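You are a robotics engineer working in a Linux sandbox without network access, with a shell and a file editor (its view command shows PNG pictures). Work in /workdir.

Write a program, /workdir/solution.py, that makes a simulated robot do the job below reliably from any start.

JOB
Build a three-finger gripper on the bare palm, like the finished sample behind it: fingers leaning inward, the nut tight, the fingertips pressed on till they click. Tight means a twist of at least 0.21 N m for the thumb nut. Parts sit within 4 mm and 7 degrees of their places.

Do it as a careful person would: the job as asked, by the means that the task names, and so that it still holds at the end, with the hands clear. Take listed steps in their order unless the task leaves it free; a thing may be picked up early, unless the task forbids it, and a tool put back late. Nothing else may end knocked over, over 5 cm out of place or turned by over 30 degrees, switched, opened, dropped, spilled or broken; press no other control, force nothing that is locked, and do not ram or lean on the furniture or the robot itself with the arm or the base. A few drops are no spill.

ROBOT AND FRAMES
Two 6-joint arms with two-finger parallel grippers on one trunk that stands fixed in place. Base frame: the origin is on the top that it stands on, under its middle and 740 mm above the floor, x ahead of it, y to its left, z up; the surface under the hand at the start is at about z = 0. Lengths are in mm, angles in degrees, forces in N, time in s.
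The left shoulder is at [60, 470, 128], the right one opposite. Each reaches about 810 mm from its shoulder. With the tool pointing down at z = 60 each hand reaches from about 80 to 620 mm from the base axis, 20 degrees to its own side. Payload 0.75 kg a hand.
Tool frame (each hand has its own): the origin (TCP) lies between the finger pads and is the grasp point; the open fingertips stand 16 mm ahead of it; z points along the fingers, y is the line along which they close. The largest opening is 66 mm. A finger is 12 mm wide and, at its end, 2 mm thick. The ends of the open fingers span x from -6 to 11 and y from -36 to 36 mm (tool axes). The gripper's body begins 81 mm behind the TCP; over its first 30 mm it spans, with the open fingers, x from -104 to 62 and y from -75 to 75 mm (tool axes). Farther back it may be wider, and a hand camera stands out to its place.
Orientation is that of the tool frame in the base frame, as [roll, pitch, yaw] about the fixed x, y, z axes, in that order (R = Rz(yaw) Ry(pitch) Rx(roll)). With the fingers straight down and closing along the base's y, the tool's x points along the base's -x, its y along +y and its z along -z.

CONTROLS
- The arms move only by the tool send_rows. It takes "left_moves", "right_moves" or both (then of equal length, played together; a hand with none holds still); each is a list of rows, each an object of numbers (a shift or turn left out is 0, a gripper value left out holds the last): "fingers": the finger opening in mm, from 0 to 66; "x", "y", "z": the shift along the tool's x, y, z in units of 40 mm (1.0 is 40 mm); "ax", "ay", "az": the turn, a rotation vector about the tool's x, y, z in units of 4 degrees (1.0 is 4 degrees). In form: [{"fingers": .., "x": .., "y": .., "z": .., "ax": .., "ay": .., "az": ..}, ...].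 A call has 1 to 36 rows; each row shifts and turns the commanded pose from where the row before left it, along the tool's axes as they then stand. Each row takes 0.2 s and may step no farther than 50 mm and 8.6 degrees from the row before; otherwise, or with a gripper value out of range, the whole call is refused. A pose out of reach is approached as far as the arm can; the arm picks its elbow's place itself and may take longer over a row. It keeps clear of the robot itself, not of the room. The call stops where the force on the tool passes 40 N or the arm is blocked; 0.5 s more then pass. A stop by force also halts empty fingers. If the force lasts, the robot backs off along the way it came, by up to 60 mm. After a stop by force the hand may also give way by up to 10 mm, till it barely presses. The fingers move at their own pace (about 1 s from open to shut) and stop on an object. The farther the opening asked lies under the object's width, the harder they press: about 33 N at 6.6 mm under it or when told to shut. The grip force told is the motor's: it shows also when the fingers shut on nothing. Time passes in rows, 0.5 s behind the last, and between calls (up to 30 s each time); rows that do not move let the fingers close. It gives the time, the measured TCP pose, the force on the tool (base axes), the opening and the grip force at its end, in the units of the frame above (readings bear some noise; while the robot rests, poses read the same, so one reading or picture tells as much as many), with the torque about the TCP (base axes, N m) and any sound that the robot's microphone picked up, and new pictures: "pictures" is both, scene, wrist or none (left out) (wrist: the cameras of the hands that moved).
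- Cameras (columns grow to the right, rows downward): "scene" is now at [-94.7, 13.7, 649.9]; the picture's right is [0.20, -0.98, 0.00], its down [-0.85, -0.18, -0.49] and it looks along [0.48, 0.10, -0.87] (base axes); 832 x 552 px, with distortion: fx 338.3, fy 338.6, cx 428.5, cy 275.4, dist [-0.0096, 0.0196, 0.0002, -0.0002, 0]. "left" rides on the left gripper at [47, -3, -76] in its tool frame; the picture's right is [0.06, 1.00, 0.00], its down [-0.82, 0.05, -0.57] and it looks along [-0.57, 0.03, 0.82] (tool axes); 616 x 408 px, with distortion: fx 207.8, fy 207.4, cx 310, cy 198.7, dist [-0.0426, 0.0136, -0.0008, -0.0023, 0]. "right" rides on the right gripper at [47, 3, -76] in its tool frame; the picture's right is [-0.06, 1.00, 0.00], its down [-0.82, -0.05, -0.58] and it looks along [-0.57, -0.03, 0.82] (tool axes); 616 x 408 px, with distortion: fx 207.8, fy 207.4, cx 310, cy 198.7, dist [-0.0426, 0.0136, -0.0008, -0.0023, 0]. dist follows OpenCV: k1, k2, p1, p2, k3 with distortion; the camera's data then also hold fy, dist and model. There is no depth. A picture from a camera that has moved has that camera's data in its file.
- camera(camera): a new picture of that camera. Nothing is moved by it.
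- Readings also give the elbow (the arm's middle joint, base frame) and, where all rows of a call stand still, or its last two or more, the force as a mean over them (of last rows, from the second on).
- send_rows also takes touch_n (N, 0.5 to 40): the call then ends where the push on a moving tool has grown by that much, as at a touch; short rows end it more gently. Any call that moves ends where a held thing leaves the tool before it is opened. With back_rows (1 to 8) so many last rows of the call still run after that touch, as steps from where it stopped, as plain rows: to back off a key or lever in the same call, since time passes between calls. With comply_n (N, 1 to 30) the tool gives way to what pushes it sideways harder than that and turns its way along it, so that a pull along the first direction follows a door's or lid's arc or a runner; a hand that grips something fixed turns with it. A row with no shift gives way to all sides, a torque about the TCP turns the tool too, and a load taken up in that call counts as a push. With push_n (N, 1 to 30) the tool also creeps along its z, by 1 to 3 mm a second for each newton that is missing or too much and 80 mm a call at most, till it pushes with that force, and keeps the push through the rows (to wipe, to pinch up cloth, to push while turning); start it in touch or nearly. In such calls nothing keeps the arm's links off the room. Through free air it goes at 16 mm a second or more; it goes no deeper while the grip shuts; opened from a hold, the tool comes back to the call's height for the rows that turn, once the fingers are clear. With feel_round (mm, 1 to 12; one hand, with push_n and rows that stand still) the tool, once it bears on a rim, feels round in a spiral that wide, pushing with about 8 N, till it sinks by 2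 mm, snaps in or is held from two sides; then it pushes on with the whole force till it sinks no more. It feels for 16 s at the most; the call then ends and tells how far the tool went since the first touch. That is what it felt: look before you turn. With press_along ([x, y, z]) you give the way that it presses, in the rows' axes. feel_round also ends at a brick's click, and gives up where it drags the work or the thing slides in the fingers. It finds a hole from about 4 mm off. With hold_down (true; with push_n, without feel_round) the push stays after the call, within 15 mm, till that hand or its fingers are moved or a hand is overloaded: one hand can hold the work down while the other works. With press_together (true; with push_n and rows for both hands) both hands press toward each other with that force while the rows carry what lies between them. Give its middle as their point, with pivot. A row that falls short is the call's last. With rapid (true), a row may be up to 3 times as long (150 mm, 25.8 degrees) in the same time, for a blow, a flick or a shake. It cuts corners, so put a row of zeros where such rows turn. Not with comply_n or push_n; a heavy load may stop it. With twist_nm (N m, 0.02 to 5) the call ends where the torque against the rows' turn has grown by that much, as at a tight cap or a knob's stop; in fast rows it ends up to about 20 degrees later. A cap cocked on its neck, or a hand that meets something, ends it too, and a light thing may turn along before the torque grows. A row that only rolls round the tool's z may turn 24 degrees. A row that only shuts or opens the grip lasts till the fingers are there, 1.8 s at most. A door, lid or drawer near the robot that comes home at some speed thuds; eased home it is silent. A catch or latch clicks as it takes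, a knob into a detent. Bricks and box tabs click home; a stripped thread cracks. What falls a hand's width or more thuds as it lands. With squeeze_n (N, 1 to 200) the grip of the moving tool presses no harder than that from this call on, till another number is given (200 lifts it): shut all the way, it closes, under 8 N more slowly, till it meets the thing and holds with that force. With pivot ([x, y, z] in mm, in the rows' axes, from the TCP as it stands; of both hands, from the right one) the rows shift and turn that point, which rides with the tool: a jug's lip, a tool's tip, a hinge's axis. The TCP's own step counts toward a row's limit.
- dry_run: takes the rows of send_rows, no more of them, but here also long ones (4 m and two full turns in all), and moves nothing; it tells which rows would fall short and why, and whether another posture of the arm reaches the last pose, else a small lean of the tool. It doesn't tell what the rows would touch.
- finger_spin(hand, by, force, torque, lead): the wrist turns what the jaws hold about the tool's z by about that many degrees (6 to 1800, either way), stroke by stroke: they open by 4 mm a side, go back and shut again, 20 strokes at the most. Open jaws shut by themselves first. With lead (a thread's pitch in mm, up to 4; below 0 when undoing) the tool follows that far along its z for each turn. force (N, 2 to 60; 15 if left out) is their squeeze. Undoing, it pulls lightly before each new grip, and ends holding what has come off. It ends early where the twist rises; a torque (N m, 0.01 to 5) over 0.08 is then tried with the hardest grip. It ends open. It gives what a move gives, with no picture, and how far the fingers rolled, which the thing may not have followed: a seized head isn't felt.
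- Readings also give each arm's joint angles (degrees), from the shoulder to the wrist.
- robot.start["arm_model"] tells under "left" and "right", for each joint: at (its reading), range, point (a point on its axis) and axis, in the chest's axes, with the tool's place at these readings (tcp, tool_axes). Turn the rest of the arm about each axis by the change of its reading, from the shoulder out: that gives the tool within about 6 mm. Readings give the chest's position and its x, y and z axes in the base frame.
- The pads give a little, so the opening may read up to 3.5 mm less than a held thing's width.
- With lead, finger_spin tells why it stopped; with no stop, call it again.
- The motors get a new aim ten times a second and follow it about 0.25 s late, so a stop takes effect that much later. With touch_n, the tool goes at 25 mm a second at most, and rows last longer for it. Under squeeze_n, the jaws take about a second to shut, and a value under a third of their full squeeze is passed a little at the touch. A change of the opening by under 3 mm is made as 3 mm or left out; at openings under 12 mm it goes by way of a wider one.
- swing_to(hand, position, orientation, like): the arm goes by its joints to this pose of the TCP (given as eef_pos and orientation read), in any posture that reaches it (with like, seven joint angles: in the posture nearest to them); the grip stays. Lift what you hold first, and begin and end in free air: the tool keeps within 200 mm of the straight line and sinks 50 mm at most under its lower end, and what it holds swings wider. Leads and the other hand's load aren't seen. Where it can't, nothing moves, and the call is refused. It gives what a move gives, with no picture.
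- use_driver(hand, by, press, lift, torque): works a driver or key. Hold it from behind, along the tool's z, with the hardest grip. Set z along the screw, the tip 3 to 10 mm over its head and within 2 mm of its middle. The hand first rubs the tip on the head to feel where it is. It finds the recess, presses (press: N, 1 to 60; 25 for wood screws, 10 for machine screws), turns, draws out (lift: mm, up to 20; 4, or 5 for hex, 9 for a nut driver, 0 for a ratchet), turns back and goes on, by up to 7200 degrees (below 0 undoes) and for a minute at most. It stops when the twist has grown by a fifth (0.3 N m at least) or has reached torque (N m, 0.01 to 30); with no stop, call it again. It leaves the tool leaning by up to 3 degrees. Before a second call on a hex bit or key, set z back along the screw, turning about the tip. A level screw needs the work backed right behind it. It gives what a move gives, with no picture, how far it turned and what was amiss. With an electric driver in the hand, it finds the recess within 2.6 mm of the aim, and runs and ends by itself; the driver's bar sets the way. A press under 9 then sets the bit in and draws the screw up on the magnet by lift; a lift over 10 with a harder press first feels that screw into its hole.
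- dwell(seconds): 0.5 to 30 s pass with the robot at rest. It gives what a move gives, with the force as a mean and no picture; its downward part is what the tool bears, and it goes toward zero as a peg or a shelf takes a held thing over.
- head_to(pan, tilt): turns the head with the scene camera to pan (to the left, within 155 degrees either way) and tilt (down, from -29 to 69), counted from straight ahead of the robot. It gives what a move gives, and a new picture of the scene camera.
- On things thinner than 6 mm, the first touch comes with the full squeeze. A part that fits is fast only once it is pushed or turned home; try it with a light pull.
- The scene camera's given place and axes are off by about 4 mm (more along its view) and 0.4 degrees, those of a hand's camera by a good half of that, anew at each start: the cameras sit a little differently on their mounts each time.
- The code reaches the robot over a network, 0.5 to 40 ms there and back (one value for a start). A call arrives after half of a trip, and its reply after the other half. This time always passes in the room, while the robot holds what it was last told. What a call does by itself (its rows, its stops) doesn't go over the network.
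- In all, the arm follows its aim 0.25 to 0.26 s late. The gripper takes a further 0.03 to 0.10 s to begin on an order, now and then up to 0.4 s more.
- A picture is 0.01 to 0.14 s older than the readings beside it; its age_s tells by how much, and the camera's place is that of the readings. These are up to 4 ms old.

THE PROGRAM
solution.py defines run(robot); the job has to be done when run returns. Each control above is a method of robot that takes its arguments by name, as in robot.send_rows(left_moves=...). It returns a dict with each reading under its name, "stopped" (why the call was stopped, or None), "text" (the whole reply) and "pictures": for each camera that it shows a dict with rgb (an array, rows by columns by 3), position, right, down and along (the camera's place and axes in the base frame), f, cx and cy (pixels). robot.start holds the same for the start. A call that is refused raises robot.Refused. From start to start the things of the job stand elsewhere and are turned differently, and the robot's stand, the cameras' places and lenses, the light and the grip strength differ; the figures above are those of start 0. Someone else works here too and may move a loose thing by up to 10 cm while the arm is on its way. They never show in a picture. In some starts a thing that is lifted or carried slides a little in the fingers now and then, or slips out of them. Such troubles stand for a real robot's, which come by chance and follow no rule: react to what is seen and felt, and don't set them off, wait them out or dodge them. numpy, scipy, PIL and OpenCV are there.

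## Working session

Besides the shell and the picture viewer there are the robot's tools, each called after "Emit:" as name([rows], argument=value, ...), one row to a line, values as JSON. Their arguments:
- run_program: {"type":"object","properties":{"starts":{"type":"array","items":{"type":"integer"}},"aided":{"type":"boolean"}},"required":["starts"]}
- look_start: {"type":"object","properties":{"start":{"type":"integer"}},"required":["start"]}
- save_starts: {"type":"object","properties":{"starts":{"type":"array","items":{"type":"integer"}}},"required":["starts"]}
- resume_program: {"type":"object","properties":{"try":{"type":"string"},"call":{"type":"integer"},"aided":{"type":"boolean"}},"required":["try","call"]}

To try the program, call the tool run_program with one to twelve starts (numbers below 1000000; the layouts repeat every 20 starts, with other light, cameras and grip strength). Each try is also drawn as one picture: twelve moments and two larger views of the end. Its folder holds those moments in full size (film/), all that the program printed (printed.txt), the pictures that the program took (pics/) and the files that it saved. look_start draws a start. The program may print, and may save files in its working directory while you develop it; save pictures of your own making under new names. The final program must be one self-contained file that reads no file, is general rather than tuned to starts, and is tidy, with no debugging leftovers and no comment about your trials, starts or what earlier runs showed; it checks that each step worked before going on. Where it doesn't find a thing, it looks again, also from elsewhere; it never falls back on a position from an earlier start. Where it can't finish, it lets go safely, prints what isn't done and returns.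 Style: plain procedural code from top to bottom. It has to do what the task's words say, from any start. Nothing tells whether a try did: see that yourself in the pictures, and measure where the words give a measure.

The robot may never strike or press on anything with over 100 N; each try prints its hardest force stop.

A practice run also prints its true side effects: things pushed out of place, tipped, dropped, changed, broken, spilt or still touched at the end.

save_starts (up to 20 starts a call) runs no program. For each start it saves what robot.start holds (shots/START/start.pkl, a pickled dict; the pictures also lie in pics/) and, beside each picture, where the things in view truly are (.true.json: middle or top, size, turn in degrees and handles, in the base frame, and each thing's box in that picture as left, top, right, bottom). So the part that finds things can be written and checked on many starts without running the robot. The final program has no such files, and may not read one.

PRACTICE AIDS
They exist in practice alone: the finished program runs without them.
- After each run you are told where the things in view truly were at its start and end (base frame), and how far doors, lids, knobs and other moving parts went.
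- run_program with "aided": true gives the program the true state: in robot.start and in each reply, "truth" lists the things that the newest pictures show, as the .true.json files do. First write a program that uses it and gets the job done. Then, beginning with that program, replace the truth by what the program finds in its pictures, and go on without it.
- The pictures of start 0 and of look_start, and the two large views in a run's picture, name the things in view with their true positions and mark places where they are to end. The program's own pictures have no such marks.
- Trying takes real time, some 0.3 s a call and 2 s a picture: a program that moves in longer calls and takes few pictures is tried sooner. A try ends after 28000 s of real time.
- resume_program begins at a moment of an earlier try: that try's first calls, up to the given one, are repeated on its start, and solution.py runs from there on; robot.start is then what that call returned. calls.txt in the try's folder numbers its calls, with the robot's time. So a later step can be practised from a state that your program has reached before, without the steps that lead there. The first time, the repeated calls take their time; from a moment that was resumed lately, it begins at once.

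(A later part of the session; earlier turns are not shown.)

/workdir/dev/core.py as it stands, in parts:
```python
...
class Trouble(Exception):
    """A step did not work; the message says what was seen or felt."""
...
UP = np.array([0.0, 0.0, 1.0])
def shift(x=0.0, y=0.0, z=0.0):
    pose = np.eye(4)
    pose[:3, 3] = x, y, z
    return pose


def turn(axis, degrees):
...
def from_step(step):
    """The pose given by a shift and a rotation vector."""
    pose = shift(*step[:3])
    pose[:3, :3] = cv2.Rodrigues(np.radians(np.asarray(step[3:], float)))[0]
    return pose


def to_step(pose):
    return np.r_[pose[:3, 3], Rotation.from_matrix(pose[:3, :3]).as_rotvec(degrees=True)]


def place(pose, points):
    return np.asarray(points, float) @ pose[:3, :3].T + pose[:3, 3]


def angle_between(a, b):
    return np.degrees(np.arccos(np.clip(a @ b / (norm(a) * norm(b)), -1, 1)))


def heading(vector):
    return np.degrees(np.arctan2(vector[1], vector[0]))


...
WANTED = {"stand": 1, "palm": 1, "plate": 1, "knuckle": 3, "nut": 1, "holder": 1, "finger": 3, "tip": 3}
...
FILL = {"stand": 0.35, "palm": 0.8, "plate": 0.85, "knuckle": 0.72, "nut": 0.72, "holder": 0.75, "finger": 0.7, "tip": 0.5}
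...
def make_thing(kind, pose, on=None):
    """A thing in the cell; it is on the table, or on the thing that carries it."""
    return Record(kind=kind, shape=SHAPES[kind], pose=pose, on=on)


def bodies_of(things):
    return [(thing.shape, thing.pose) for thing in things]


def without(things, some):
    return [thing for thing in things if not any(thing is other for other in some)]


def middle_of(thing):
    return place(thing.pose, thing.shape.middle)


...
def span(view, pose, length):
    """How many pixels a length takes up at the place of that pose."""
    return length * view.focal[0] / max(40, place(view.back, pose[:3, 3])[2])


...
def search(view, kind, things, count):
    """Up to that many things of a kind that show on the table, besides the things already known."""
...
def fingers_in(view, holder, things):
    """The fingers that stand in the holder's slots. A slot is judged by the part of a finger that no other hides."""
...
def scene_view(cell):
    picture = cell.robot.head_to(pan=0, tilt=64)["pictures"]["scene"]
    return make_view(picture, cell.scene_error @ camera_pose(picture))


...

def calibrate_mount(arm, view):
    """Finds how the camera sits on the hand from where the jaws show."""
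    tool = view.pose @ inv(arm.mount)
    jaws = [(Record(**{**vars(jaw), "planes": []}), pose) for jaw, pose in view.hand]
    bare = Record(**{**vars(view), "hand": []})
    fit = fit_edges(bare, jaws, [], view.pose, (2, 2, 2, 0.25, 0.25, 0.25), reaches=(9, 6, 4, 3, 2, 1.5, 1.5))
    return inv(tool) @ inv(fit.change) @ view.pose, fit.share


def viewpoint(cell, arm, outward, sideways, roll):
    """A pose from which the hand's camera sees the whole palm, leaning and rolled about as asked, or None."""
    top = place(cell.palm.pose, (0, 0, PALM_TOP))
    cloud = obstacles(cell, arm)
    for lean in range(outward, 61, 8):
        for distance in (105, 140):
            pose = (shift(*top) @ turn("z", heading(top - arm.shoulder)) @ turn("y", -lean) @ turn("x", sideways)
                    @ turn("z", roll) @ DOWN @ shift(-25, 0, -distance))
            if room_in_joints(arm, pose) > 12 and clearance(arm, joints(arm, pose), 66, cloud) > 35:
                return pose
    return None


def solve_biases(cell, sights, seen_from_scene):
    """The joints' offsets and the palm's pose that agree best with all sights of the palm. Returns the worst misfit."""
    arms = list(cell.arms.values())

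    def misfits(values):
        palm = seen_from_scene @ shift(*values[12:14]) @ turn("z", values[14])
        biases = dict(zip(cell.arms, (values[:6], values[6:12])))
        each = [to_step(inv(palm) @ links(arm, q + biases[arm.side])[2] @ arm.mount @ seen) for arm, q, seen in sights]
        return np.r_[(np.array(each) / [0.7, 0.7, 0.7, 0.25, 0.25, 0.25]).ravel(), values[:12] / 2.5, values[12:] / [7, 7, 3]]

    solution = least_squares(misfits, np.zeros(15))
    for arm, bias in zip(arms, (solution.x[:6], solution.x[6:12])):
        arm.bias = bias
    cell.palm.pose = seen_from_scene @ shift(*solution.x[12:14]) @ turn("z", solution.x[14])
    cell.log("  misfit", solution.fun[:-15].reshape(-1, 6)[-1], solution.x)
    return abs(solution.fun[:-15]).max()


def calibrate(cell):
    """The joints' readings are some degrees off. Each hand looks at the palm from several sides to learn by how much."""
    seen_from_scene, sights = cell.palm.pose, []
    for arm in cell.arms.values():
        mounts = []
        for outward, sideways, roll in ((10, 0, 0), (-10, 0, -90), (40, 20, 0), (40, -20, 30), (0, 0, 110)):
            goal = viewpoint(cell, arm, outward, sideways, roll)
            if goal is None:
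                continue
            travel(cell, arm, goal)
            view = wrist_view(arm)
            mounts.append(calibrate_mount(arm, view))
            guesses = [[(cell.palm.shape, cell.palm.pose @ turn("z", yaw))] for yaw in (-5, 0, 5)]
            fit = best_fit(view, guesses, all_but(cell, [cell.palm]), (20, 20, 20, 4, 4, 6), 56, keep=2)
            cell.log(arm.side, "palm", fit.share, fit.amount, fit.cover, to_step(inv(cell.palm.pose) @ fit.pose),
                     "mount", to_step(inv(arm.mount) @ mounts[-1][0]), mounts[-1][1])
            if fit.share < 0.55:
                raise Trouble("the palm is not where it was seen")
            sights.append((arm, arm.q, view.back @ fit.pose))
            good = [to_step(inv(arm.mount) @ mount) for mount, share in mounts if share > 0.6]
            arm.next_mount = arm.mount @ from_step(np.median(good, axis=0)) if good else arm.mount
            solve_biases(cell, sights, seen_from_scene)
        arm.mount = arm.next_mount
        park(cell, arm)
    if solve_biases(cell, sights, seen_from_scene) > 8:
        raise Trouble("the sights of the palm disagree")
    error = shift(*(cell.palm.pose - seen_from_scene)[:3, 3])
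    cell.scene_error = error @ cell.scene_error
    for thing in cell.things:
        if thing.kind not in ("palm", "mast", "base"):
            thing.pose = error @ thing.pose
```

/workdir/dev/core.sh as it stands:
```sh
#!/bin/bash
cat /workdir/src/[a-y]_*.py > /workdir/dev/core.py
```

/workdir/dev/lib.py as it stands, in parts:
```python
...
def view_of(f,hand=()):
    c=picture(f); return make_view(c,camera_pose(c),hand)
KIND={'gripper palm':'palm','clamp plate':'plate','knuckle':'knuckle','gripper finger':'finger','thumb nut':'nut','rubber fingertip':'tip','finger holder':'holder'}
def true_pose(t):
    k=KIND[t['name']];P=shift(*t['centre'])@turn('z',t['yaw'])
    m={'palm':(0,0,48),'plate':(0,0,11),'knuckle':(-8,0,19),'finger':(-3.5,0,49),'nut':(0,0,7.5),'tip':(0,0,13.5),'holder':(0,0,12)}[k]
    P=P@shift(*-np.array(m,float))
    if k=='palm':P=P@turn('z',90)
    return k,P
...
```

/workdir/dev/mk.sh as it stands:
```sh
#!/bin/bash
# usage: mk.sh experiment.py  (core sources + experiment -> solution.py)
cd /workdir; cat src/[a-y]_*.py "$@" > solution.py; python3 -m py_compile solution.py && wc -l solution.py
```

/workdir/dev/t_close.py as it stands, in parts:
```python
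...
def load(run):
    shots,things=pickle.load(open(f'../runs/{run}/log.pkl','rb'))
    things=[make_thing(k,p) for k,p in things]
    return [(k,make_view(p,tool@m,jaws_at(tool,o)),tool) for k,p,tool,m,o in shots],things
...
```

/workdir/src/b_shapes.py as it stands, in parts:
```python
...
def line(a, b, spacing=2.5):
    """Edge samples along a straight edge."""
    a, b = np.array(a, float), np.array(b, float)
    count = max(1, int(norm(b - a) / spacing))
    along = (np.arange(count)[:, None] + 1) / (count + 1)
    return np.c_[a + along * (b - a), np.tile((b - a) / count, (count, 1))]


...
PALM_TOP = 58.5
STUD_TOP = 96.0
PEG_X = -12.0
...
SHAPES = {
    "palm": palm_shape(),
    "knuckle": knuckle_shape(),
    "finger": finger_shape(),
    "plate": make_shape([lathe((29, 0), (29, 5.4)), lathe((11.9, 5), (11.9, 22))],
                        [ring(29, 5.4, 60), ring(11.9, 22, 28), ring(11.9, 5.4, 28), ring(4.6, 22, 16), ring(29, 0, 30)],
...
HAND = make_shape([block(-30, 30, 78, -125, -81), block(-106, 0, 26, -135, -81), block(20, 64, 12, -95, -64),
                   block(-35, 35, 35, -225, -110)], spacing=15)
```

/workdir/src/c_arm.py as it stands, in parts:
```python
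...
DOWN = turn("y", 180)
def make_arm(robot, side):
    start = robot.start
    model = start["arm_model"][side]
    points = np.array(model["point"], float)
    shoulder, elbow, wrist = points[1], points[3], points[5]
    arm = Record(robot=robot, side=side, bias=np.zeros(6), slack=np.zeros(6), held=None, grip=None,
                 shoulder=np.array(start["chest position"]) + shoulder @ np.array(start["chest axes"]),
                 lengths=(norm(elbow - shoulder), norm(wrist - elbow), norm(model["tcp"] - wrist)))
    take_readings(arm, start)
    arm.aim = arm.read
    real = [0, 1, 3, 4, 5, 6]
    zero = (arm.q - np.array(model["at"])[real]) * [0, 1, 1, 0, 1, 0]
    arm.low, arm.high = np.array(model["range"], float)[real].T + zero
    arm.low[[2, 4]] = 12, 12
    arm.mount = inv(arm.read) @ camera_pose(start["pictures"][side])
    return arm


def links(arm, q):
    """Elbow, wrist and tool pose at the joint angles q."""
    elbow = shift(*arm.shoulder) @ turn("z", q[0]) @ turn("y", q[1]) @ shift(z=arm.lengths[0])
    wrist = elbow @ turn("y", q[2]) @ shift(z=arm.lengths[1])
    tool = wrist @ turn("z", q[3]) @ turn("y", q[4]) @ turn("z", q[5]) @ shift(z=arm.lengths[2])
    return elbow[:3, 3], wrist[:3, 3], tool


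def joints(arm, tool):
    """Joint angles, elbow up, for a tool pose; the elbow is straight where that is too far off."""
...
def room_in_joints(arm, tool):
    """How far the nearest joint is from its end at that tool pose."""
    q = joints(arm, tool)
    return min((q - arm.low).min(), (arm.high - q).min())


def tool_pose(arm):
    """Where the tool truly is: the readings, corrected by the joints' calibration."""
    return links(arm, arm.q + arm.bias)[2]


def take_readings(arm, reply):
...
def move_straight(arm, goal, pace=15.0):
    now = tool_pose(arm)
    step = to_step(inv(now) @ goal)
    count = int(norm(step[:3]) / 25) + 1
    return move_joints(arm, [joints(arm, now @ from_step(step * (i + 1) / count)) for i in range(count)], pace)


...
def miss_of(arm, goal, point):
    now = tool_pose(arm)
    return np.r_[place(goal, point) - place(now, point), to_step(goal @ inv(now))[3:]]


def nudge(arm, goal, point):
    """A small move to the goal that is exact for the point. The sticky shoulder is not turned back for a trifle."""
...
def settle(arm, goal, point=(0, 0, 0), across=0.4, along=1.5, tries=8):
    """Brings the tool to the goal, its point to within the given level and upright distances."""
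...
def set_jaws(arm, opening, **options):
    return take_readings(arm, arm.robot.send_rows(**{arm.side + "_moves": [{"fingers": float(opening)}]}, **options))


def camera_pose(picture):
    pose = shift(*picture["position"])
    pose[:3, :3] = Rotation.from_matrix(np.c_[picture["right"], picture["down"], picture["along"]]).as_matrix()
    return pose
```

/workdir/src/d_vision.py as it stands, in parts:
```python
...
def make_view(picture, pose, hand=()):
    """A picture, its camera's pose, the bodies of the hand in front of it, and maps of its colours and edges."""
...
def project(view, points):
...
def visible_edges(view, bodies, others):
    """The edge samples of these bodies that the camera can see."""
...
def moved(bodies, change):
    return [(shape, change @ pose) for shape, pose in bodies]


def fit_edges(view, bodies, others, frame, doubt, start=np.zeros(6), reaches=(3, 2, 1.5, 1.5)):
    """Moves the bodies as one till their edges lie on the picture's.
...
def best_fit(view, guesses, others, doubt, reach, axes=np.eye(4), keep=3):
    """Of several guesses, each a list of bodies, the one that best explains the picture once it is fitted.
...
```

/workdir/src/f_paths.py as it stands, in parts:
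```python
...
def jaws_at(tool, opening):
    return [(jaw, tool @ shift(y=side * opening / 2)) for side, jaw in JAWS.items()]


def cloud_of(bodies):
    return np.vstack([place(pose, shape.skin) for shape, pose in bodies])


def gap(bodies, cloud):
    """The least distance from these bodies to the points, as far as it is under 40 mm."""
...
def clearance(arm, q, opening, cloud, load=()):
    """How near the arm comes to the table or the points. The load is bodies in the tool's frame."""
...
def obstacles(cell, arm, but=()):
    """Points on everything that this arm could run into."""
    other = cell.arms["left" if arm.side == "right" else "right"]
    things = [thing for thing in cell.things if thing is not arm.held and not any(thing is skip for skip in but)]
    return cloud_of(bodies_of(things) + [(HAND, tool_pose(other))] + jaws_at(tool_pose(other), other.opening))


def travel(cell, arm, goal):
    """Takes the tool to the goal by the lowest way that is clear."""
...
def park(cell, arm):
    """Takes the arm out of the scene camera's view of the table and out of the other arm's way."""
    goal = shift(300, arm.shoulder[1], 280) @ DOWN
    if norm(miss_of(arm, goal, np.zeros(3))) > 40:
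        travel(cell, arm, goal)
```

```bash
cd /workdir && cat > src/g_look.py <<'EOF'


# ---------------------------------------------------------------- looking

def scene_view(cell, pan=0, tilt=64):
    picture = cell.robot.head_to(pan=pan, tilt=tilt)["pictures"]["scene"]
    hands = [body for arm in cell.arms.values() for body in [(HAND, tool_pose(arm))] + jaws_at(tool_pose(arm), arm.opening)]
    return make_view(picture, cell.scene_error @ camera_pose(picture), hands)


def wrist_view(arm):
    reply = take_readings(arm, arm.robot.send_rows(**{arm.side + "_moves": [{}]}, pictures="wrist"))
    tool = tool_pose(arm)
    return make_view(reply["pictures"][arm.side], tool @ arm.mount, jaws_at(tool, arm.opening))


def of_kind(cell, kind):
    return [thing for thing in cell.things if thing.kind == kind]


def with_load(cell, thing):
    """The thing and all that it carries."""
    return [thing] + [part for other in cell.things if other.on is thing for part in with_load(cell, other)]


def mounted(cell, kind):
    return [thing for thing in with_load(cell, cell.palm) if thing.kind == kind]


def loose(cell, kind):
    return without(of_kind(cell, kind), mounted(cell, kind))


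def shift_all(cell, thing, change):
    for part in with_load(cell, thing):
        part.pose = change @ part.pose


def all_but(cell, things):
    """The bodies on the table besides these."""
    return bodies_of(without(cell.things, things + [arm.held for arm in cell.arms.values()]))


def track(cell, view, thing, doubt, reach, yaws=(0,)):
    """Fits a thing and its load near where they were last seen. The reach is in mm."""
    group = with_load(cell, thing)
    pivot = shift(*middle_of(thing))
    guesses = [moved(bodies_of(group), pivot @ turn("z", yaw) @ inv(pivot)) for yaw in yaws]
    pixels = int(min(64, 2 + span(view, pivot, reach)))
    fit = best_fit(view, guesses, all_but(cell, group), doubt, pixels, keep=2)
    fit.change = fit.pose @ inv(thing.pose)
    return fit


def survey(cell):
    """Finds from the scene camera what has moved or is not yet known."""
    for arm in cell.arms.values():
        park(cell, arm)
    for pan, tilt in ((0, 64), (35, 60), (-35, 60)):
        view = scene_view(cell, pan, tilt)
        if pan == 0:
            review(cell, view)
        for kind, count in WANTED.items():
            for holder in of_kind(cell, "holder") if kind == "finger" and len(of_kind(cell, kind)) < count else ():
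                others = without(cell.things, with_load(cell, holder)[1:])
                cell.things = others + fingers_in(view, holder, others)[:count - sum(thing.kind == kind for thing in others)]
            if len(of_kind(cell, kind)) < count:
                found = search(view, kind, cell.things, count - len(of_kind(cell, kind)))
                cell.things += found + [make_thing("sample", stand.pose, stand) for stand in found if kind == "stand"]
        if all(len(of_kind(cell, kind)) == count for kind, count in WANTED.items()):
            break
    if not of_kind(cell, "palm"):
        raise Trouble("the palm is not in sight")
    cell.palm = of_kind(cell, "palm")[0]


def review(cell, view):
    """Follows the palm, and forgets the loose things that no longer show where they were."""
    for palm in of_kind(cell, "palm"):
        fit = track(cell, view, palm, (20, 20, 0.5, 0.3, 0.3, 8), 120, range(-50, 51, 10))
        if fit.share > 0.4 and (norm((fit.pose - palm.pose)[:2, 3]) > 6 or abs(to_step(fit.change)[5]) > 6):
            shift_all(cell, palm, fit.change)
    for thing in without(cell.things, [arm.held for arm in cell.arms.values()]):
        if thing.on is None and thing.kind in WANTED and thing.kind not in ("palm", "stand"):
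            fit = track(cell, view, thing, (5, 5, 0.5, 0.3, 0.3, 3), 12)
            if fit.cover < 0.75 * FILL[thing.kind] or fit.share < 0.35:
                cell.things = without(cell.things, with_load(cell, thing))


# ---------------------------------------------------------------- calibration

def calibrate_mount(arm, view):
    """How the camera sits on the hand, from where the jaws show; and the share of their edges that agrees."""
    tool = view.pose @ inv(arm.mount)
    jaws = [(Record(**{**vars(jaw), "planes": []}), pose) for jaw, pose in view.hand]
    bare = Record(**{**vars(view), "hand": []})
    fit = fit_edges(bare, jaws, [], view.pose, (2, 2, 2, 0.25, 0.25, 0.25), reaches=(9, 6, 4, 3, 2, 1.5, 1.5))
    return inv(tool) @ inv(fit.change) @ view.pose, fit.share


def viewpoint(cell, arm, outward, sideways, roll):
    """A pose from which the hand's camera sees the whole palm, leaning and rolled about as asked, or None."""
    top = place(cell.palm.pose, (0, 0, PALM_TOP))
    cloud = obstacles(cell, arm)
    for lean in range(outward, 61, 8):
        for distance in (105, 140):
            pose = (shift(*top) @ turn("z", heading(top - arm.shoulder)) @ turn("y", -lean) @ turn("x", sideways)
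                    @ turn("z", roll) @ DOWN @ shift(-25, 0, -distance))
            if room_in_joints(arm, pose) > 12 and clearance(arm, joints(arm, pose), 66, cloud) > 35:
                return pose
    return None


def solve_biases(cell, sights, seen_from_scene):
    """Sets the joints' offsets and the palm's pose that agree best with all its sights. Returns the worst misfit."""
    def misfits(values):
        palm = seen_from_scene @ shift(*values[12:14]) @ turn("z", values[14])
        biases = dict(zip(cell.arms, (values[:6], values[6:12])))
        each = [to_step(inv(palm) @ links(arm, q + biases[arm.side])[2] @ arm.mount @ seen) for arm, q, seen in sights]
        return np.r_[(np.array(each) / [0.7, 0.7, 0.7, 0.25, 0.25, 0.25]).ravel(), values[:12] / 2.5, values[12:] / [7, 7, 3]]

    solution = least_squares(misfits, np.zeros(15))
    for arm, bias in zip(cell.arms.values(), (solution.x[:6], solution.x[6:12])):
        arm.bias = bias
    cell.palm.pose = seen_from_scene @ shift(*solution.x[12:14]) @ turn("z", solution.x[14])
    return abs(solution.fun[:-15]).max()


def calibrate(cell):
    """The joints' readings are some degrees off. Each hand looks at the palm from several sides to learn by how much."""
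    seen_from_scene, sights = cell.palm.pose, []
    for arm in cell.arms.values():
        mounts = []
        set_jaws(arm, 66)
        for outward, sideways, roll in ((10, 0, 0), (-10, 0, -90), (40, 20, 0), (40, -20, 30), (0, 0, 110)):
            goal = viewpoint(cell, arm, outward, sideways, roll)
            if goal is None:
                continue
            travel(cell, arm, goal)
            view = wrist_view(arm)
            mount, share = calibrate_mount(arm, view)
            if share > 0.6:
                mounts.append(to_step(inv(arm.nominal_mount) @ mount))
                arm.mount = arm.nominal_mount @ from_step(np.median(mounts, axis=0))
            fit = track(cell, view, cell.palm, (20, 20, 20, 4, 4, 6), 50, (-5, 0, 5))
            if fit.share < 0.55:
                raise Trouble("the palm is not where it was seen")
            sights.append((arm, arm.q, view.back @ fit.pose))
            if solve_biases(cell, sights, seen_from_scene) > 12:
                raise Trouble("the sights of the palm disagree")
        park(cell, arm)
    error = shift(*(cell.palm.pose - seen_from_scene)[:3, 3])
    cell.scene_error = error @ cell.scene_error
    for thing in cell.things:
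        if thing.kind not in ("palm", "mast", "base"):
            thing.pose = error @ thing.pose
EOF
python3 - <<'EOF'
p='/workdir/src/c_arm.py'; s=open(p).read()
s=s.replace('    arm.mount = inv(arm.read) @ camera_pose(start["pictures"][side])','    arm.mount = arm.nominal_mount = inv(arm.read) @ camera_pose(start["pictures"][side])')
s=s.replace("held=None, grip=None,","held=None, grip=None, grasp=None,")
open(p,'w').write(s)
p='/workdir/src/f_paths.py'; s=open(p).read()
s=s.replace('''    things = [thing for thing in cell.things if thing is not arm.held and not any(thing is skip for skip in but)]
''','''    things = without(cell.things, [arm.held, other.held, *but])
''')
open(p,'w').write(s)
EOF
cat > src/h_grasps.py <<'EOF'


# ---------------------------------------------------------------- choosing grasps

# Where the jaws can take each part: a frame in the part whose y is the closing line, the part's width there,
# and how far the jaws' ends may reach past that line, best first.
GRIPS = {
    "knuckle": [(shift(z=28), 24.0, (8.5, 6)), (shift(z=28) @ turn("z", 90), 24.2, (8.5, 6))],
    "finger": [(shift(-6, 0, 56), 18.0, (8.5, 5)), (shift(-5, 0, 50) @ turn("y", -10.3) @ turn("z", 90), 20.0, (8.5, 5))],
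    "plate": [(shift(z=15.5), 23.8, (6.5,))],
    "nut": [(shift(z=10.5), 29.6, (7,))],
    "tip": [(shift(z=14), 22.0, (8.5, 6))],
}
STAND_OFF = 55


def grasps_of(kind):
    """The ways to hold a part: each with the tool's pose in the part's frame."""
    shape, grasps = SHAPES[kind], []
    for number, (frame, width, depths) in enumerate(GRIPS[kind]):
        for depth, pitch, roll in itertools.product(depths, range(-165, 181, 15) if shape.period else range(0, 181, 15), (0, 180)):
            centred = kind == "nut" and pitch == 0
            pose = frame @ turn("y", pitch) @ DOWN @ turn("z", roll) @ shift(0 if centred else -3.3, 0, depth - 16.5)
            if gap([(HAND, pose)] + jaws_at(pose, width + 8), shape.skin) > 1:
                grasps.append(Record(pose=pose, width=width, pitch=pitch, cost=(depths[0] - depth) / 2 + number * (kind == "finger")))
    return grasps


GRASPS = {kind: grasps_of(kind) for kind in GRIPS}


def alike(kind, pose):
    """The poses in which the part would look and lie the same."""
    return [pose @ turn("z", yaw) for yaw in range(0, 360, SHAPES[kind].period or 15)]


def strain(arm, grasp, pose, rise):
    """How awkward it is for the arm to hold a part at that pose and to lift it; infinite where it can't."""
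    tool = pose @ grasp.pose
    if tool[2, 2] > -0.45 or abs(tool[2, 1]) > 0.3:
        return np.inf
    room = min(room_in_joints(arm, each) for each in (tool, shift(z=rise) @ tool, tool @ shift(z=-STAND_OFF)))
    if room < 6:
        return np.inf
    q = joints(arm, tool)
    return (angle_between(tool[:3, 2], -UP) / 28) ** 2 + (max(0, 32 - room) / 14) ** 2 + abs(q[3]) / 90 + abs(q[5]) / 150


def elbow_room(arm, grasp, pose, rise, cloud):
    tool = pose @ grasp.pose
    stops = (tool, tool @ shift(z=-25), tool @ shift(z=-STAND_OFF), shift(z=rise) @ tool)
    return min(clearance(arm, joints(arm, each), grasp.width + 14, cloud) for each in stops)


def best_hold(arm, grasp, poses, rise, cloud):
    """Of several poses of a part, the best for this grasp, and its cost."""
    best = Record(cost=np.inf, pose=None)
    for cost, pose in sorted(((strain(arm, grasp, pose, rise), pose) for pose in poses), key=lambda pair: pair[0]):
        if cost >= best.cost:
            break
        room = elbow_room(arm, grasp, pose, rise, cloud)
        cost += max(0, 8 - room) / 4
        if room > 1.5 and cost < best.cost:
            best = Record(cost=cost, pose=pose)
    return best


def holds(cell, thing, poses, rise):
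    """For each arm and grasp that can hold the thing in one of these poses: the best such pose and its cost."""
    found = {}
    for side, arm in cell.arms.items():
        cloud = obstacles(cell, arm, [thing])
        cloud = cloud[norm(cloud - poses[0][:3, 3], axis=1) < 330]
        for number, grasp in enumerate(GRASPS[thing.kind]):
            hold = best_hold(arm, grasp, poses, rise, cloud)
            if hold.pose is not None:
                found[side, number] = hold
    return found


def best_carry(cell, thing, starts, ends):
    """The cheapest arm and grasp that serve at both ends."""
    carries = [Record(thing=thing, arm=cell.arms[side], grasp=GRASPS[thing.kind][number], start=starts[side, number].pose,
                      end=ends[side, number].pose, seat=None,
                      cost=starts[side, number].cost + 1.5 * ends[side, number].cost + GRASPS[thing.kind][number].cost)
               for side, number in starts if (side, number) in ends]
    return min(carries, key=lambda carry: carry.cost, default=Record(cost=np.inf))


def free_spots(cell, thing):
    """Places on the table between the arms with room round them, best first."""
    cloud = cloud_of(all_but(cell, [thing]))[:, :2]
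    spots = []
    for x, y in itertools.product(range(120, 421, 20), range(-200, 201, 20)):
        room = norm(cloud - [x, y], axis=1).min() - thing.shape.radius
        far = max(norm(arm.shoulder[:2] - [x, y]) for arm in cell.arms.values())
        if room > 25:
            spots.append((far - 4 * min(room, 60), np.array([x, y])))
    chosen = []
    for _, spot in sorted(spots, key=lambda pair: pair[0]):
        if all(norm(spot - other) > 70 for other in chosen):
            chosen.append(spot)
    return chosen[:4]


def plan(cell, things, seats):
    """The best next carry: one of the things to one of the seats, else to a place where it can be taken better."""
    starts = [holds(cell, thing, alike(thing.kind, thing.pose), 35) for thing in things]
    ends = [holds(cell, things[0], alike(seat.kind, seat_pose(seat)), seat.entry + 25) for seat in seats]
    if things[0].kind == "nut":
        ends = [{key: hold for key, hold in end.items() if GRASPS["nut"][key[1]].pitch == 0} for end in ends]
    best = Record(cost=np.inf)
    for (thing, start), (seat, end) in itertools.product(zip(things, starts), zip(seats, ends)):
        carry = best_carry(cell, thing, start, end)
        carry.seat = seat
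        best = min(best, carry, key=lambda carry: carry.cost)
    for thing, start in zip(things, starts):
        if best.cost < 12:
            break
        best = min(best, detour(cell, thing, start, ends), key=lambda carry: carry.cost)
    if best.cost == np.inf:
        raise Trouble(f"no grasp brings the {things[0].kind} to its place")
    return best


def detour(cell, thing, start, ends):
    """The best carry to a place on the table from which the thing can go on, or where it at least lies more upright."""
    best = Record(cost=np.inf)
    for spot, rest in itertools.product(free_spots(cell, thing), thing.shape.rests[thing.kind == "finger":]):
        for yaw in range(0, 360, 45) if thing.shape.period or abs(rest[2, 2]) < 0.99 else [0]:
            between = holds(cell, thing, alike(thing.kind, shift(*spot) @ turn("z", yaw) @ rest), 35)
            carry = best_carry(cell, thing, start, between)
            onward = min(best_carry(cell, thing, between, end).cost for end in ends)
            carry.cost += min(onward, 40 if rest[2, 2] > thing.pose[2, 2] + 0.5 else np.inf) / 2 + 5
            best = min(best, carry, key=lambda carry: carry.cost)
            if best.cost < 12:
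                return best
    return best
EOF
cat > src/i_handle.py <<'EOF'


# ---------------------------------------------------------------- taking and putting down

def find_near(cell, arm, thing, doubt, reach, yaws=(0,)):
    """Corrects the thing's pose from a picture of the hand's camera."""
    view = wrist_view(arm)
    fit = track(cell, view, thing, doubt, reach, yaws)
    if fit.share < 0.45 or fit.cover < 0.5 * FILL[thing.kind]:
        cell.things = without(cell.things, [thing])
        cell.things += search(view, thing.kind, cell.things, 1)
        raise Trouble(f"the {thing.kind} is not where it was seen")
    shift_all(cell, thing, fit.change)


def pick(cell, carry):
    arm, thing, grasp = carry.arm, carry.thing, carry.grasp
    thing.pose = carry.start
    set_jaws(arm, grasp.width + 20)
    travel(cell, arm, thing.pose @ grasp.pose @ shift(z=-STAND_OFF))
    if thing.on is not None and thing.on.kind == "holder":
        find_near(cell, arm, thing.on, (12, 12, 3, 1, 1, 4), 22)
        find_near(cell, arm, thing, (2, 2, 1, 2, 2, 3), 3)
    else:
        upright = abs(thing.pose[2, 2]) > 0.95
        find_near(cell, arm, thing, (12, 12, 3, 1, 1, 8), 25, (0,) if upright and not thing.shape.period else (-20, -10, 0, 10, 20))
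    if best_hold(arm, grasp, [thing.pose], 35, obstacles(cell, arm, [thing])).pose is None:
        raise Trouble(f"the {thing.kind} lies otherwise than it seemed from afar")
    settle(arm, thing.pose @ grasp.pose @ shift(z=-24), across=2, along=4)
    find_near(cell, arm, thing, (2, 2, 1.5, 0.7, 0.7, 2), 5)
    settle(arm, thing.pose @ grasp.pose, (0, 0, 8), across=0.7, along=1.5, tries=5)
    tool = tool_pose(arm)
    set_jaws(arm, 0)
    if not grasp.width - 6 < arm.opening < grasp.width + 3:
        opening = arm.opening
        set_jaws(arm, grasp.width + 20)
        move_straight(arm, tool @ shift(z=-STAND_OFF))
        raise Trouble(f"the jaws shut to {opening:.0f} mm on the {thing.kind}")
    arm.held, arm.grasp, arm.grip, thing.on = thing, grasp, squared(inv(tool) @ thing.pose, grasp), None
    move_straight(arm, shift(z=35) @ tool, 6)
    see_grip(arm, wrist_view(arm))


def squared(grip, grasp):
    """The pose of a part in the hand once the jaws have centred it and turned it square to them."""
    slip = to_step(grip @ grasp.pose)
    return from_step(slip * [1, 0, 1, 0, 1, 0]) @ inv(grasp.pose)


def see_grip(arm, view):
    """Corrects where the held part is in the hand, and hides it from further use of the picture."""
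    thing, tool = arm.held, tool_pose(arm)
    pads = tool @ shift(3.3, 0, 8)
    for doubt, reach, pitches in (((1, 0.5, 1, 0.7, 2, 0.7), 3, (0,)), ((4, 0.5, 4, 0.7, 5, 0.7), 24, range(-24, 25, 6))):
        guesses = [[(thing.shape, pads @ turn("y", pitch) @ inv(pads) @ tool @ arm.grip)] for pitch in pitches]
        fit = best_fit(view, guesses, [], doubt, reach, tool)
        if fit.share > 0.6:
            break
    if fit.share < 0.4:
        raise Trouble(f"the {thing.kind} does not show in the hand")
    arm.grip, thing.pose = inv(tool) @ fit.pose, fit.pose
    view.hand.append((thing.shape, thing.pose))


def let_go(arm):
    """Opens the jaws a little and draws them straight back."""
    thing = arm.held
    thing.pose = tool_pose(arm) @ arm.grip
    set_jaws(arm, arm.grasp.width + 14)
    arm.held = None
    move_straight(arm, tool_pose(arm) @ shift(z=-35), 8)
    return thing


def put_down(cell, arm, pose):
    travel(cell, arm, shift(z=25) @ pose @ inv(arm.grip))
    see_grip(arm, wrist_view(arm))
    middle = place(arm.grip, arm.held.shape.middle)
    settle(arm, shift(z=6) @ pose @ inv(arm.grip), middle, across=3, along=2, tries=3)
    settle(arm, shift(z=-1) @ pose @ inv(arm.grip), middle, across=3, along=1.8, tries=2)
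    thing = let_go(arm)
    thing.pose = shift(*(thing.pose - pose)[:2, 3]) @ pose


# ---------------------------------------------------------------- mounting

def open_seats(cell, kind):
    """The free seats for that kind of part: each on a host, with the height over it at which the part enters."""
    if kind == "knuckle":
        seats = [(cell.palm, turn("z", yaw) @ shift(48.5, 0, 47), 11.5) for yaw in (0, 120, 240)]
    elif kind == "plate":
        seats = [(cell.palm, shift(z=PALM_TOP), STUD_TOP - PALM_TOP)]
    elif kind == "nut":
        seats = [(cell.palm, shift(z=PALM_TOP + 22), STUD_TOP - PALM_TOP - 22)]
    elif kind == "finger":
        seats = [(knuckle, shift(z=20), 18) for knuckle in mounted(cell, "knuckle")]
    else:
        seats = [(finger, shift(PEG_X, 0, 90), 8) for finger in mounted(cell, "finger")]
    seats = [Record(kind=kind, host=host, offset=offset, entry=entry) for host, offset, entry in seats]
    return [seat for seat in seats if all(norm((part.pose - seat_pose(seat))[:3, 3]) > 15 for part in mounted(cell, kind))]


def seat_pose(seat):
    return seat.host.pose @ seat.offset


def see_host(cell, view, host):
    """Corrects the poses of the palm and of the part on it that is to take the next."""
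    for doubt, reach, yaws in (((3, 3, 2, 1, 1, 2), 5, (0,)), ((15, 15, 3, 1, 1, 6), 40, range(-30, 31, 10))):
        fit = track(cell, view, cell.palm, doubt, reach, yaws)
        if fit.share > 0.6:
            break
    if fit.share < 0.45:
        raise Trouble("the palm is not where it was seen")
    shift_all(cell, cell.palm, fit.change)
    fit = fit_edges(view, bodies_of([host]), all_but(cell, [host]), shift(*middle_of(host)), (0.7, 0.7, 0.5, 0.4, 0.4, 1))
    if fit.share > 0.5:
        shift_all(cell, host, fit.change)


def aim_at(cell, arm, seat, spin, height):
    """Takes a picture of the held part and its seat. Returns the tool's pose for the part that high over the seat."""
    view = wrist_view(arm)
    see_grip(arm, view)
    see_host(cell, view, seat.host)
    return shift(z=height) @ seat_pose(seat) @ spin @ inv(arm.grip)


def height_over(arm, seat):
    return (tool_pose(arm) @ arm.grip - seat_pose(seat))[2, 3]


def line_up(cell, arm, seat, spin):
    """Brings the held part just over its seat, till a picture shows it in line."""
    for _ in range(4):
        goal = aim_at(cell, arm, seat, spin, seat.entry + 4)
        miss = miss_of(arm, goal, arm.grip[:3, 3])
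        if norm(miss[:2]) < 0.5 and abs(miss[2]) < 3 and norm(miss[3:]) < 1.8:
            break
        settle(arm, goal, arm.grip[:3, 3], across=0.35, along=2)


def lower(arm, seat, spin, height):
    nudge(arm, shift(z=height) @ seat_pose(seat) @ spin @ inv(arm.grip), arm.grip[:3, 3])
    return height_over(arm, seat)


def insert(cell, arm, seat, spin):
    """Lowers the held part into or onto its seat. Where it meets the rim, it is lifted and lined up anew."""
    for _ in range(6):
        line_up(cell, arm, seat, spin)
        if min(lower(arm, seat, spin, seat.entry - 5), lower(arm, seat, spin, seat.entry - 8)) < seat.entry - 3.5:
            while height_over(arm, seat) > 14:
                lower(arm, seat, spin, height_over(arm, seat) - 12)
            for _ in range(3):
                if lower(arm, seat, spin, -2) < 0.8:
                    break
            return
        settle(arm, shift(z=seat.entry + 6) @ seat_pose(seat) @ spin @ inv(arm.grip), arm.grip[:3, 3], across=1.5, along=2.5)
    raise Trouble(f"the {seat.kind} does not go in")


def check_seated(cell, arm, thing, seat):
    """Makes sure from a picture that the part sits in its seat; only then does it count as mounted."""
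    view = wrist_view(arm)
    see_host(cell, view, seat.host)
    fit = track(cell, view, thing, (2, 2, 3, 2, 2, 3), 6)
    thing.pose = fit.pose
    off = to_step(inv(seat_pose(seat)) @ thing.pose)
    lean = norm(off[3:]) if thing.shape.period else angle_between(thing.pose[:3, 2], seat_pose(seat)[:3, 2])
    if fit.share < 0.45 or norm(off[:3]) > 2.5 or lean > 4:
        raise Trouble(f"the {thing.kind} is {norm(off[:3]):.1f} mm and {lean:.0f} degrees off its seat")
    thing.on = seat.host


def mount(cell, carry):
    arm, seat = carry.arm, carry.seat
    spin = inv(seat_pose(seat)) @ carry.end
    travel(cell, arm, shift(z=seat.entry + 25) @ carry.end @ inv(arm.grip))
    insert(cell, arm, seat, spin)
    check_seated(cell, arm, let_go(arm), seat)
EOF
cat > dev/x_common.py <<'EOF'


def make_cell(robot):
    cell = Record(robot=robot, arms={side: make_arm(robot, side) for side in ("left", "right")}, scene_error=np.eye(4))
    cell.things = [make_thing("mast", np.eye(4))] + [make_thing("base", shift(*arm.shoulder[:2])) for arm in cell.arms.values()]
    return cell
EOF
cat > dev/x_trace.py <<'EOF'


# ================= development tracer (not part of the final program)
import pickle, time, os, sys
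np.set_printoptions(suppress=True, precision=2, linewidth=220)
_T = Record(out=None, n=0, depth=0, cell=None, pics=0, last=None, t0=time.time())
def log(*a):
    if _T.out is None: _T.out = open("out.txt", "w")
    print("%3d" % _T.n + " " * _T.depth, *[round(float(x), 2) if isinstance(x, (float, np.floating)) else x for x in a], file=_T.out, flush=True)
class Spy:
    def __init__(self, robot): self._r = robot; self.start = robot.start; self.Refused = robot.Refused
    def __getattr__(self, name):
        f = getattr(self._r, name)
        def call(**k):
            _T.n += 1
            r = f(**k); _T.last = r
            notes = [l for l in r["text"].split("\n") if l and not any(l.startswith(p) for p in ("left_", "right_", "clock", "chest", "head pan", "truth")) and "picture" not in l.lower()[:12]]
            notes = [l for l in notes if any(w in l.lower() for w in ("click", "thud", "crack", "sound", "heard", "stop", "slip", "left the", "felt", "roll", "twist", "short"))]
            if notes or name in ("finger_spin",): log("   >>", name, {a: b for a, b in k.items() if "moves" not in a}, " | ".join(notes)[:500])
            return r
        return call
def _snap(view, groups, others, name):
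    U = [project(view, visible_edges(view, b, others)[:, :3]) for b in groups]
    A = np.vstack(U + [project(view, place(b[0][1], b[0][0].corners)) for b in groups])
    x0, y0 = np.clip(A.min(0) - 20, 0, view.size - 40).astype(int); x1, y1 = np.clip(A.max(0) + 20, 40, view.size).astype(int)
    x1, y1 = max(x1, x0 + 40), max(y1, y0 + 40)
    s = 480 / max(x1 - x0, y1 - y0)
    im = cv2.resize((255 * (view.rgb[y0:y1, x0:x1, ::-1] / 255.) ** 0.75).astype(np.uint8), None, fx=s, fy=s, interpolation=cv2.INTER_CUBIC)
    for u, col in zip(U, itertools.cycle([(0, 0, 255), (0, 255, 255)])):
        for p in u: cv2.circle(im, tuple(np.round(((p - [x0, y0] + 0.5) * s - 0.5) * 8).astype(int)), 7, col, -1, cv2.LINE_AA, 3)
    cv2.putText(im, "%d %s" % (_T.n, name), (4, 16), 0, 0.5, (255, 255, 255), 1)
    _T.pics += 1
    cv2.imwrite("f%03d_%03d_%s.jpg" % (_T.n, _T.pics, name), im)
def _wrap(name, after=None, before=None, quiet=False):
    f = globals()[name]
    def g(*a, **k):
        pre = before(*a, **k) if before else None
        if not quiet: _T.depth += 1
        try:
            r = f(*a, **k)
        except Trouble as e:
            if not getattr(e, "seen", 0): log("TROUBLE in", name, ":", e); e.seen = 1
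            raise
        finally:
            if not quiet: _T.depth -= 1
        if after: after(r, pre, *a, **k)
        return r
    globals()[name] = g
def _state(cell):
    arms = {s: {k: v for k, v in vars(a).items() if k not in ("robot", "held", "grasp")} for s, a in cell.arms.items()}
    idx = lambda t: next((i for i, o in enumerate(cell.things) if o is t), None)
    for s, a in cell.arms.items():
        arms[s]["held"] = idx(a.held); arms[s]["grasp"] = a.grasp
    return dict(n=_T.n, arms=arms, things=[(t.kind, t.pose, idx(t.on)) for t in cell.things], scene_error=cell.scene_error,
                extra={k: v for k, v in vars(cell).items() if k not in ("robot", "arms", "things", "palm", "scene_error")})
def checkpoint(cell): pickle.dump(_state(cell), open("state%03d.pkl" % _T.n, "wb"))
def restore(robot, st):
    cell = Record(robot=robot, scene_error=st["scene_error"], **st["extra"]); _T.n = st["n"]
    cell.things = [make_thing(k, p) for k, p, _ in st["things"]]
    for t, (_, _, on) in zip(cell.things, st["things"]): t.on = None if on is None else cell.things[on]
    cell.arms = {s: Record(robot=robot, **a) for s, a in st["arms"].items()}
    for a in cell.arms.values(): a.held = None if a.held is None else cell.things[a.held]
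    cell.palm = of_kind(cell, "palm")[0]
    return cell
def _tr(r, pre, cell, view, thing, doubt, reach, yaws=(0,)):
    if view.size[0] > 700 and r.share > 0.5: return
    log("track", thing.kind, "share %.2f amt %.0f cover %.2f" % (r.share, r.amount, r.cover), np.r_[(r.pose - thing.pose)[:3, 3], to_step(r.change)[3:]])
    g = with_load(cell, thing); _snap(view, [moved(bodies_of(g), r.change)], all_but(cell, g), thing.kind)
_wrap("track", _tr, quiet=True)
def _sg(r, pre, arm, view):
    v = Record(**{**vars(view), "hand": view.hand[:2]}); b = [(arm.held.shape, arm.held.pose)]
    f = fit_edges(v, b, [], arm.held.pose, [1e-3] * 6, reaches=(1.5,))
    log("grip", "share %.2f amt %.0f" % (f.share, f.amount), "vs plan", to_step(arm.grip @ arm.grasp.pose), "open", arm.opening); _snap(v, [b], [], "grip")
_wrap("see_grip", _sg, quiet=True)
def _nd(r, pre, arm, goal, point): log("nudge", pre, "->", miss_of(arm, goal, point), "F", arm.force)
_wrap("nudge", _nd, lambda arm, goal, point: miss_of(arm, goal, point)[:3], quiet=True)
_wrap("solve_biases", lambda r, pre, cell, *a: log("misfit", r, np.r_[cell.arms["left"].bias, cell.arms["right"].bias]), quiet=True)
def _pl(r, pre, cell, things, seats):
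    log("plan", r.thing.kind, r.arm.side, "pitch", r.grasp.pitch, "w", r.grasp.width, "cost", r.cost, "from", r.start[:3, 3], "to", r.end[:3, 3], "seat" if r.seat else "RELAY", "%.1fs" % (time.process_time() - pre), "real %.0fs" % (time.time() - _T.t0))
_wrap("plan", _pl, lambda cell, *a: (checkpoint(cell), time.process_time())[1])
def _sv(r, pre, cell): log("survey", "; ".join("%s%s %.0f %.0f %.0f/%.0f" % (t.kind, "*" if t.on else "", *t.pose[:2, 3], heading(t.pose[:2, 0]), angle_between(t.pose[:3, 2], UP)) for t in cell.things[3:]))
_wrap("survey", _sv)
def _cs(r, pre, cell, arm, thing, seat): log("SEATED", thing.kind, to_step(inv(seat_pose(seat)) @ thing.pose))
_wrap("check_seated", _cs)
_wrap("lower", lambda r, pre, arm, seat, spin, h: log("lower to", h, "at", r), quiet=True)
for _n in ("pick", "mount", "put_down", "calibrate", "line_up", "let_go", "tighten", "press_home", "recover"):
    if _n in globals(): _wrap(_n, before=(lambda n: lambda *a, **k: log(n))(_n))
_wrap("travel", quiet=True)
_run = run
def run(robot):
    try: _run(Spy(robot))
    finally: log("END real %.0fs" % (time.time() - _T.t0), "clock", _T.last and _T.last.get("clock"))
EOF
cat > dev/x_kn.py <<'EOF'


def run(robot):
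    cell = make_cell(robot)
    survey(cell)
    calibrate(cell)
    troubles = 0
    for kind in ("knuckle", "plate"):
        while open_seats(cell, kind) and troubles < 3:
            try:
                carry = plan(cell, loose(cell, kind), open_seats(cell, kind))
                for arm in cell.arms.values():
                    if arm is not carry.arm: park(cell, arm)
                pick(cell, carry)
                if carry.seat: mount(cell, carry)
                else: put_down(cell, carry.arm, carry.end)
            except Trouble as e:
                print(e); troubles += 1
                if any(a.held for a in cell.arms.values()): return
                survey(cell)
    checkpoint(cell)
EOF
export OMP_NUM_THREADS=1 OPENBLAS_NUM_THREADS=1; dev/core.sh; dev/mk.sh dev/x_common.py dev/x_kn.py dev/x_trace.py
cat > dev/t_plan.py <<'EOF'
from lib import *
def offline_cell(s):
    st=pickle.load(open(f'../shots/{s}/start.pkl','rb'));robot=Record(start=st)
    cell=Record(robot=robot,arms={x:make_arm(robot,x) for x in('left','right')},scene_error=np.eye(4))
    for a in cell.arms.values(): a.q=joints(a,shift(300,a.shoulder[1],280)@DOWN)
    cell.things=[make_thing('mast',np.eye(4))]+[make_thing('base',shift(60,y,0)) for y in (470,-470)]
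    v=view_of(f'../shots/{s}/pics/000_scene.png')
    for t in search(v,'stand',cell.things,1): cell.things+=[t,make_thing('sample',t.pose,t)]
    for t in json.load(open(f'../shots/{s}/pics/000_scene.true.json'))['things']:
        if t['name'] in KIND:
            k,p=true_pose(t)
            if t['tilt']>45: p=search(v,'finger',cell.things+[make_thing('finger',true_pose(x)[1]) for x in json.load(open(f'../shots/{s}/pics/000_scene.true.json'))['things'] if x['name']=='gripper finger' and x['tilt']<45],1)[0].pose
            cell.things.append(make_thing(k,p))
    cell.palm=of_kind(cell,'palm')[0]
    return cell
if __name__=='__main__':
  print({k:len(g) for k,g in GRASPS.items()})
  for s in map(int,sys.argv[1:]):
    cell=offline_cell(s);out=[];t0=time.time()
    for kind in('knuckle','plate','nut','finger','tip'):
        n=0
        while open_seats(cell,kind) and loose(cell,kind) and n<8:
            n+=1
            try:c=plan(cell,loose(cell,kind),open_seats(cell,kind))
            except Trouble as e: out.append('!!'+str(e));break
            c.thing.pose=c.end;c.thing.on=c.seat.host if c.seat else None
            out.append('%s%s%d%s:%.0f'%(kind[0],c.arm.side[0].upper(),c.grasp.pitch,'' if c.seat else '~',c.cost))
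    print(s,'%.0fs'%(time.time()-t0),' '.join(out),flush=True)
EOF
cd dev; (python3 t_plan.py 0 1 2 3 4 5 6 7 8 9 > /tmp/o1 2>&1 &  python3 t_plan.py 10 11 12 13 14 15 16 17 18 19 > /tmp/o2 2>&1; wait); cat /tmp/o1 /tmp/o2
```

```text
1375 solution.py
{'knuckle': 156, 'finger': 192, 'plate': 11, 'nut': 26, 'tip': 52}
0 29s kR0:0 kR0:1 kR-45:11 pL15:2 nL0~:8 nR0:1 fR0:1 fR0:1 fR0:1 tR0:1 tR0:1 tR0:2
1 30s kL15:2 kL-15:3 kR-15:4 pR15:1 nL0~:8 nR0:1 fR0:1 fR0:1 fR0:1 tR0:1 tR0:1 tR0:1
2 32s kL0:1 kR15:2 kL15:3 pL15:1 nL0~:8 nR0:1 fR0:0 fR0:3 fR15:4 tR0:1 tR0:1 tR0:1
3 30s kL0:1 kL15:2 kL-15:5 pL15:1 nL0~:8 nR0:1 fR0:0 fR0:1 fR0:1 tR0:1 tR0:2 tR0:3
4 36s kR0:0 kL0:1 kL-15:5 pR0:0 nL0:2 fR0:0 fR0:1 fR0:1 tR0:1 tR0:1 tR0:2
5 26s kR0:1 kL30:5 kL-45:11 pL30:5 nL0~:8 nR0:1 fR0:1 fR0:1 fR0:2 tR0:1 tR0:1 tR15:3
6 59s kR0:0 kR0:1 kL0:1 pL0:0 nL0:1 fR0:0 fR0:1 !!no grasp brings the finger to its place tR0:1 tR0:1
7 98s kL0:1 kL0:1 kL0:3 pL15:1 nL0:1 fR0:1 fR-15:5 fR60~:24 fL45:15 tR15:3 tR15:3 tR30:5
8 26s kL0:0 kL0:1 kR15:2 pL0:0 nL0:1 fR15:2 fR-15:7 fR30:9 tR15:3 tR15:3 tL30:4
9 28s kR-15:1 kL15:3 kR30:7 pR0:0 nL0~:8 nR0:1 fR0:1 fR0:1 fR0:1 tR0:1 tR0:1 tR0:1
{'knuckle': 156, 'finger': 192, 'plate': 11, 'nut': 26, 'tip': 52}
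10 26s kR0:0 kL15:1 kL-15:4 pL15:3 nL0~:8 nR0:1 fR0:1 fR0:1 fR0:2 tR0:1 tR0:1 tR15:3
11 29s kL15:2 kR-15:4 kL-45:10 pR0:0 nL0~:8 nR0:1 fR0:0 fR0:1 fR0:2 tR0:1 tR0:2 tR15:3
12 27s kR0:0 kR15:3 kL30:6 pR0:0 nL0~:8 nR0:1 fR0:1 fR0:1 fR0:1 tR0:1 tR0:1 tR0:1
13 27s kR0:0 kL15:3 kR-30:7 pR15:4 nL0~:8 nR0:1 fR0:1 fR0:1 fR0:1 tR0:1 tR0:1 tR15:3
14 27s kR0:0 kL0:1 kL0:1 pL0:0 nL0:1 fR0:1 fR-15:3 fR-15:5 tL15:2 tR15:2 tR15:3
15 36s kL0:0 kR-15:2 kL-15:3 pL15:2 nL0~:8 nR0:1 fR0:1 fR0:2 fR-15:2 tR0:1 tL15:2 tR15:3
16 24s kL0:0 kL-15:2 kL-15:3 pL15:1 nL0:4 fR0:1 fR-15:4 fR-15:4 tR15:2 tR15:3 tR15:4
17 22s kR0:0 kR0:2 kR15:3 pL30:5 nR0:3 fR0:1 fR0:1 fR0:1 tR0:1 tR0:1 tR0:1
18 190s kL0:0 kL0:1 kL0:1 pL0:0 nL0:1 fR15:1 fR-60~:25 fL-45:14 !!no grasp brings the finger to its place tR15:2 tL0:3
19 74s kL0:0 kL0:1 kL0:1 pL0:0 nL0:1 fL-15:3 fR30:4 fR45~:27 fL30:19 tL0:1 tL15:2 tR45:11
```

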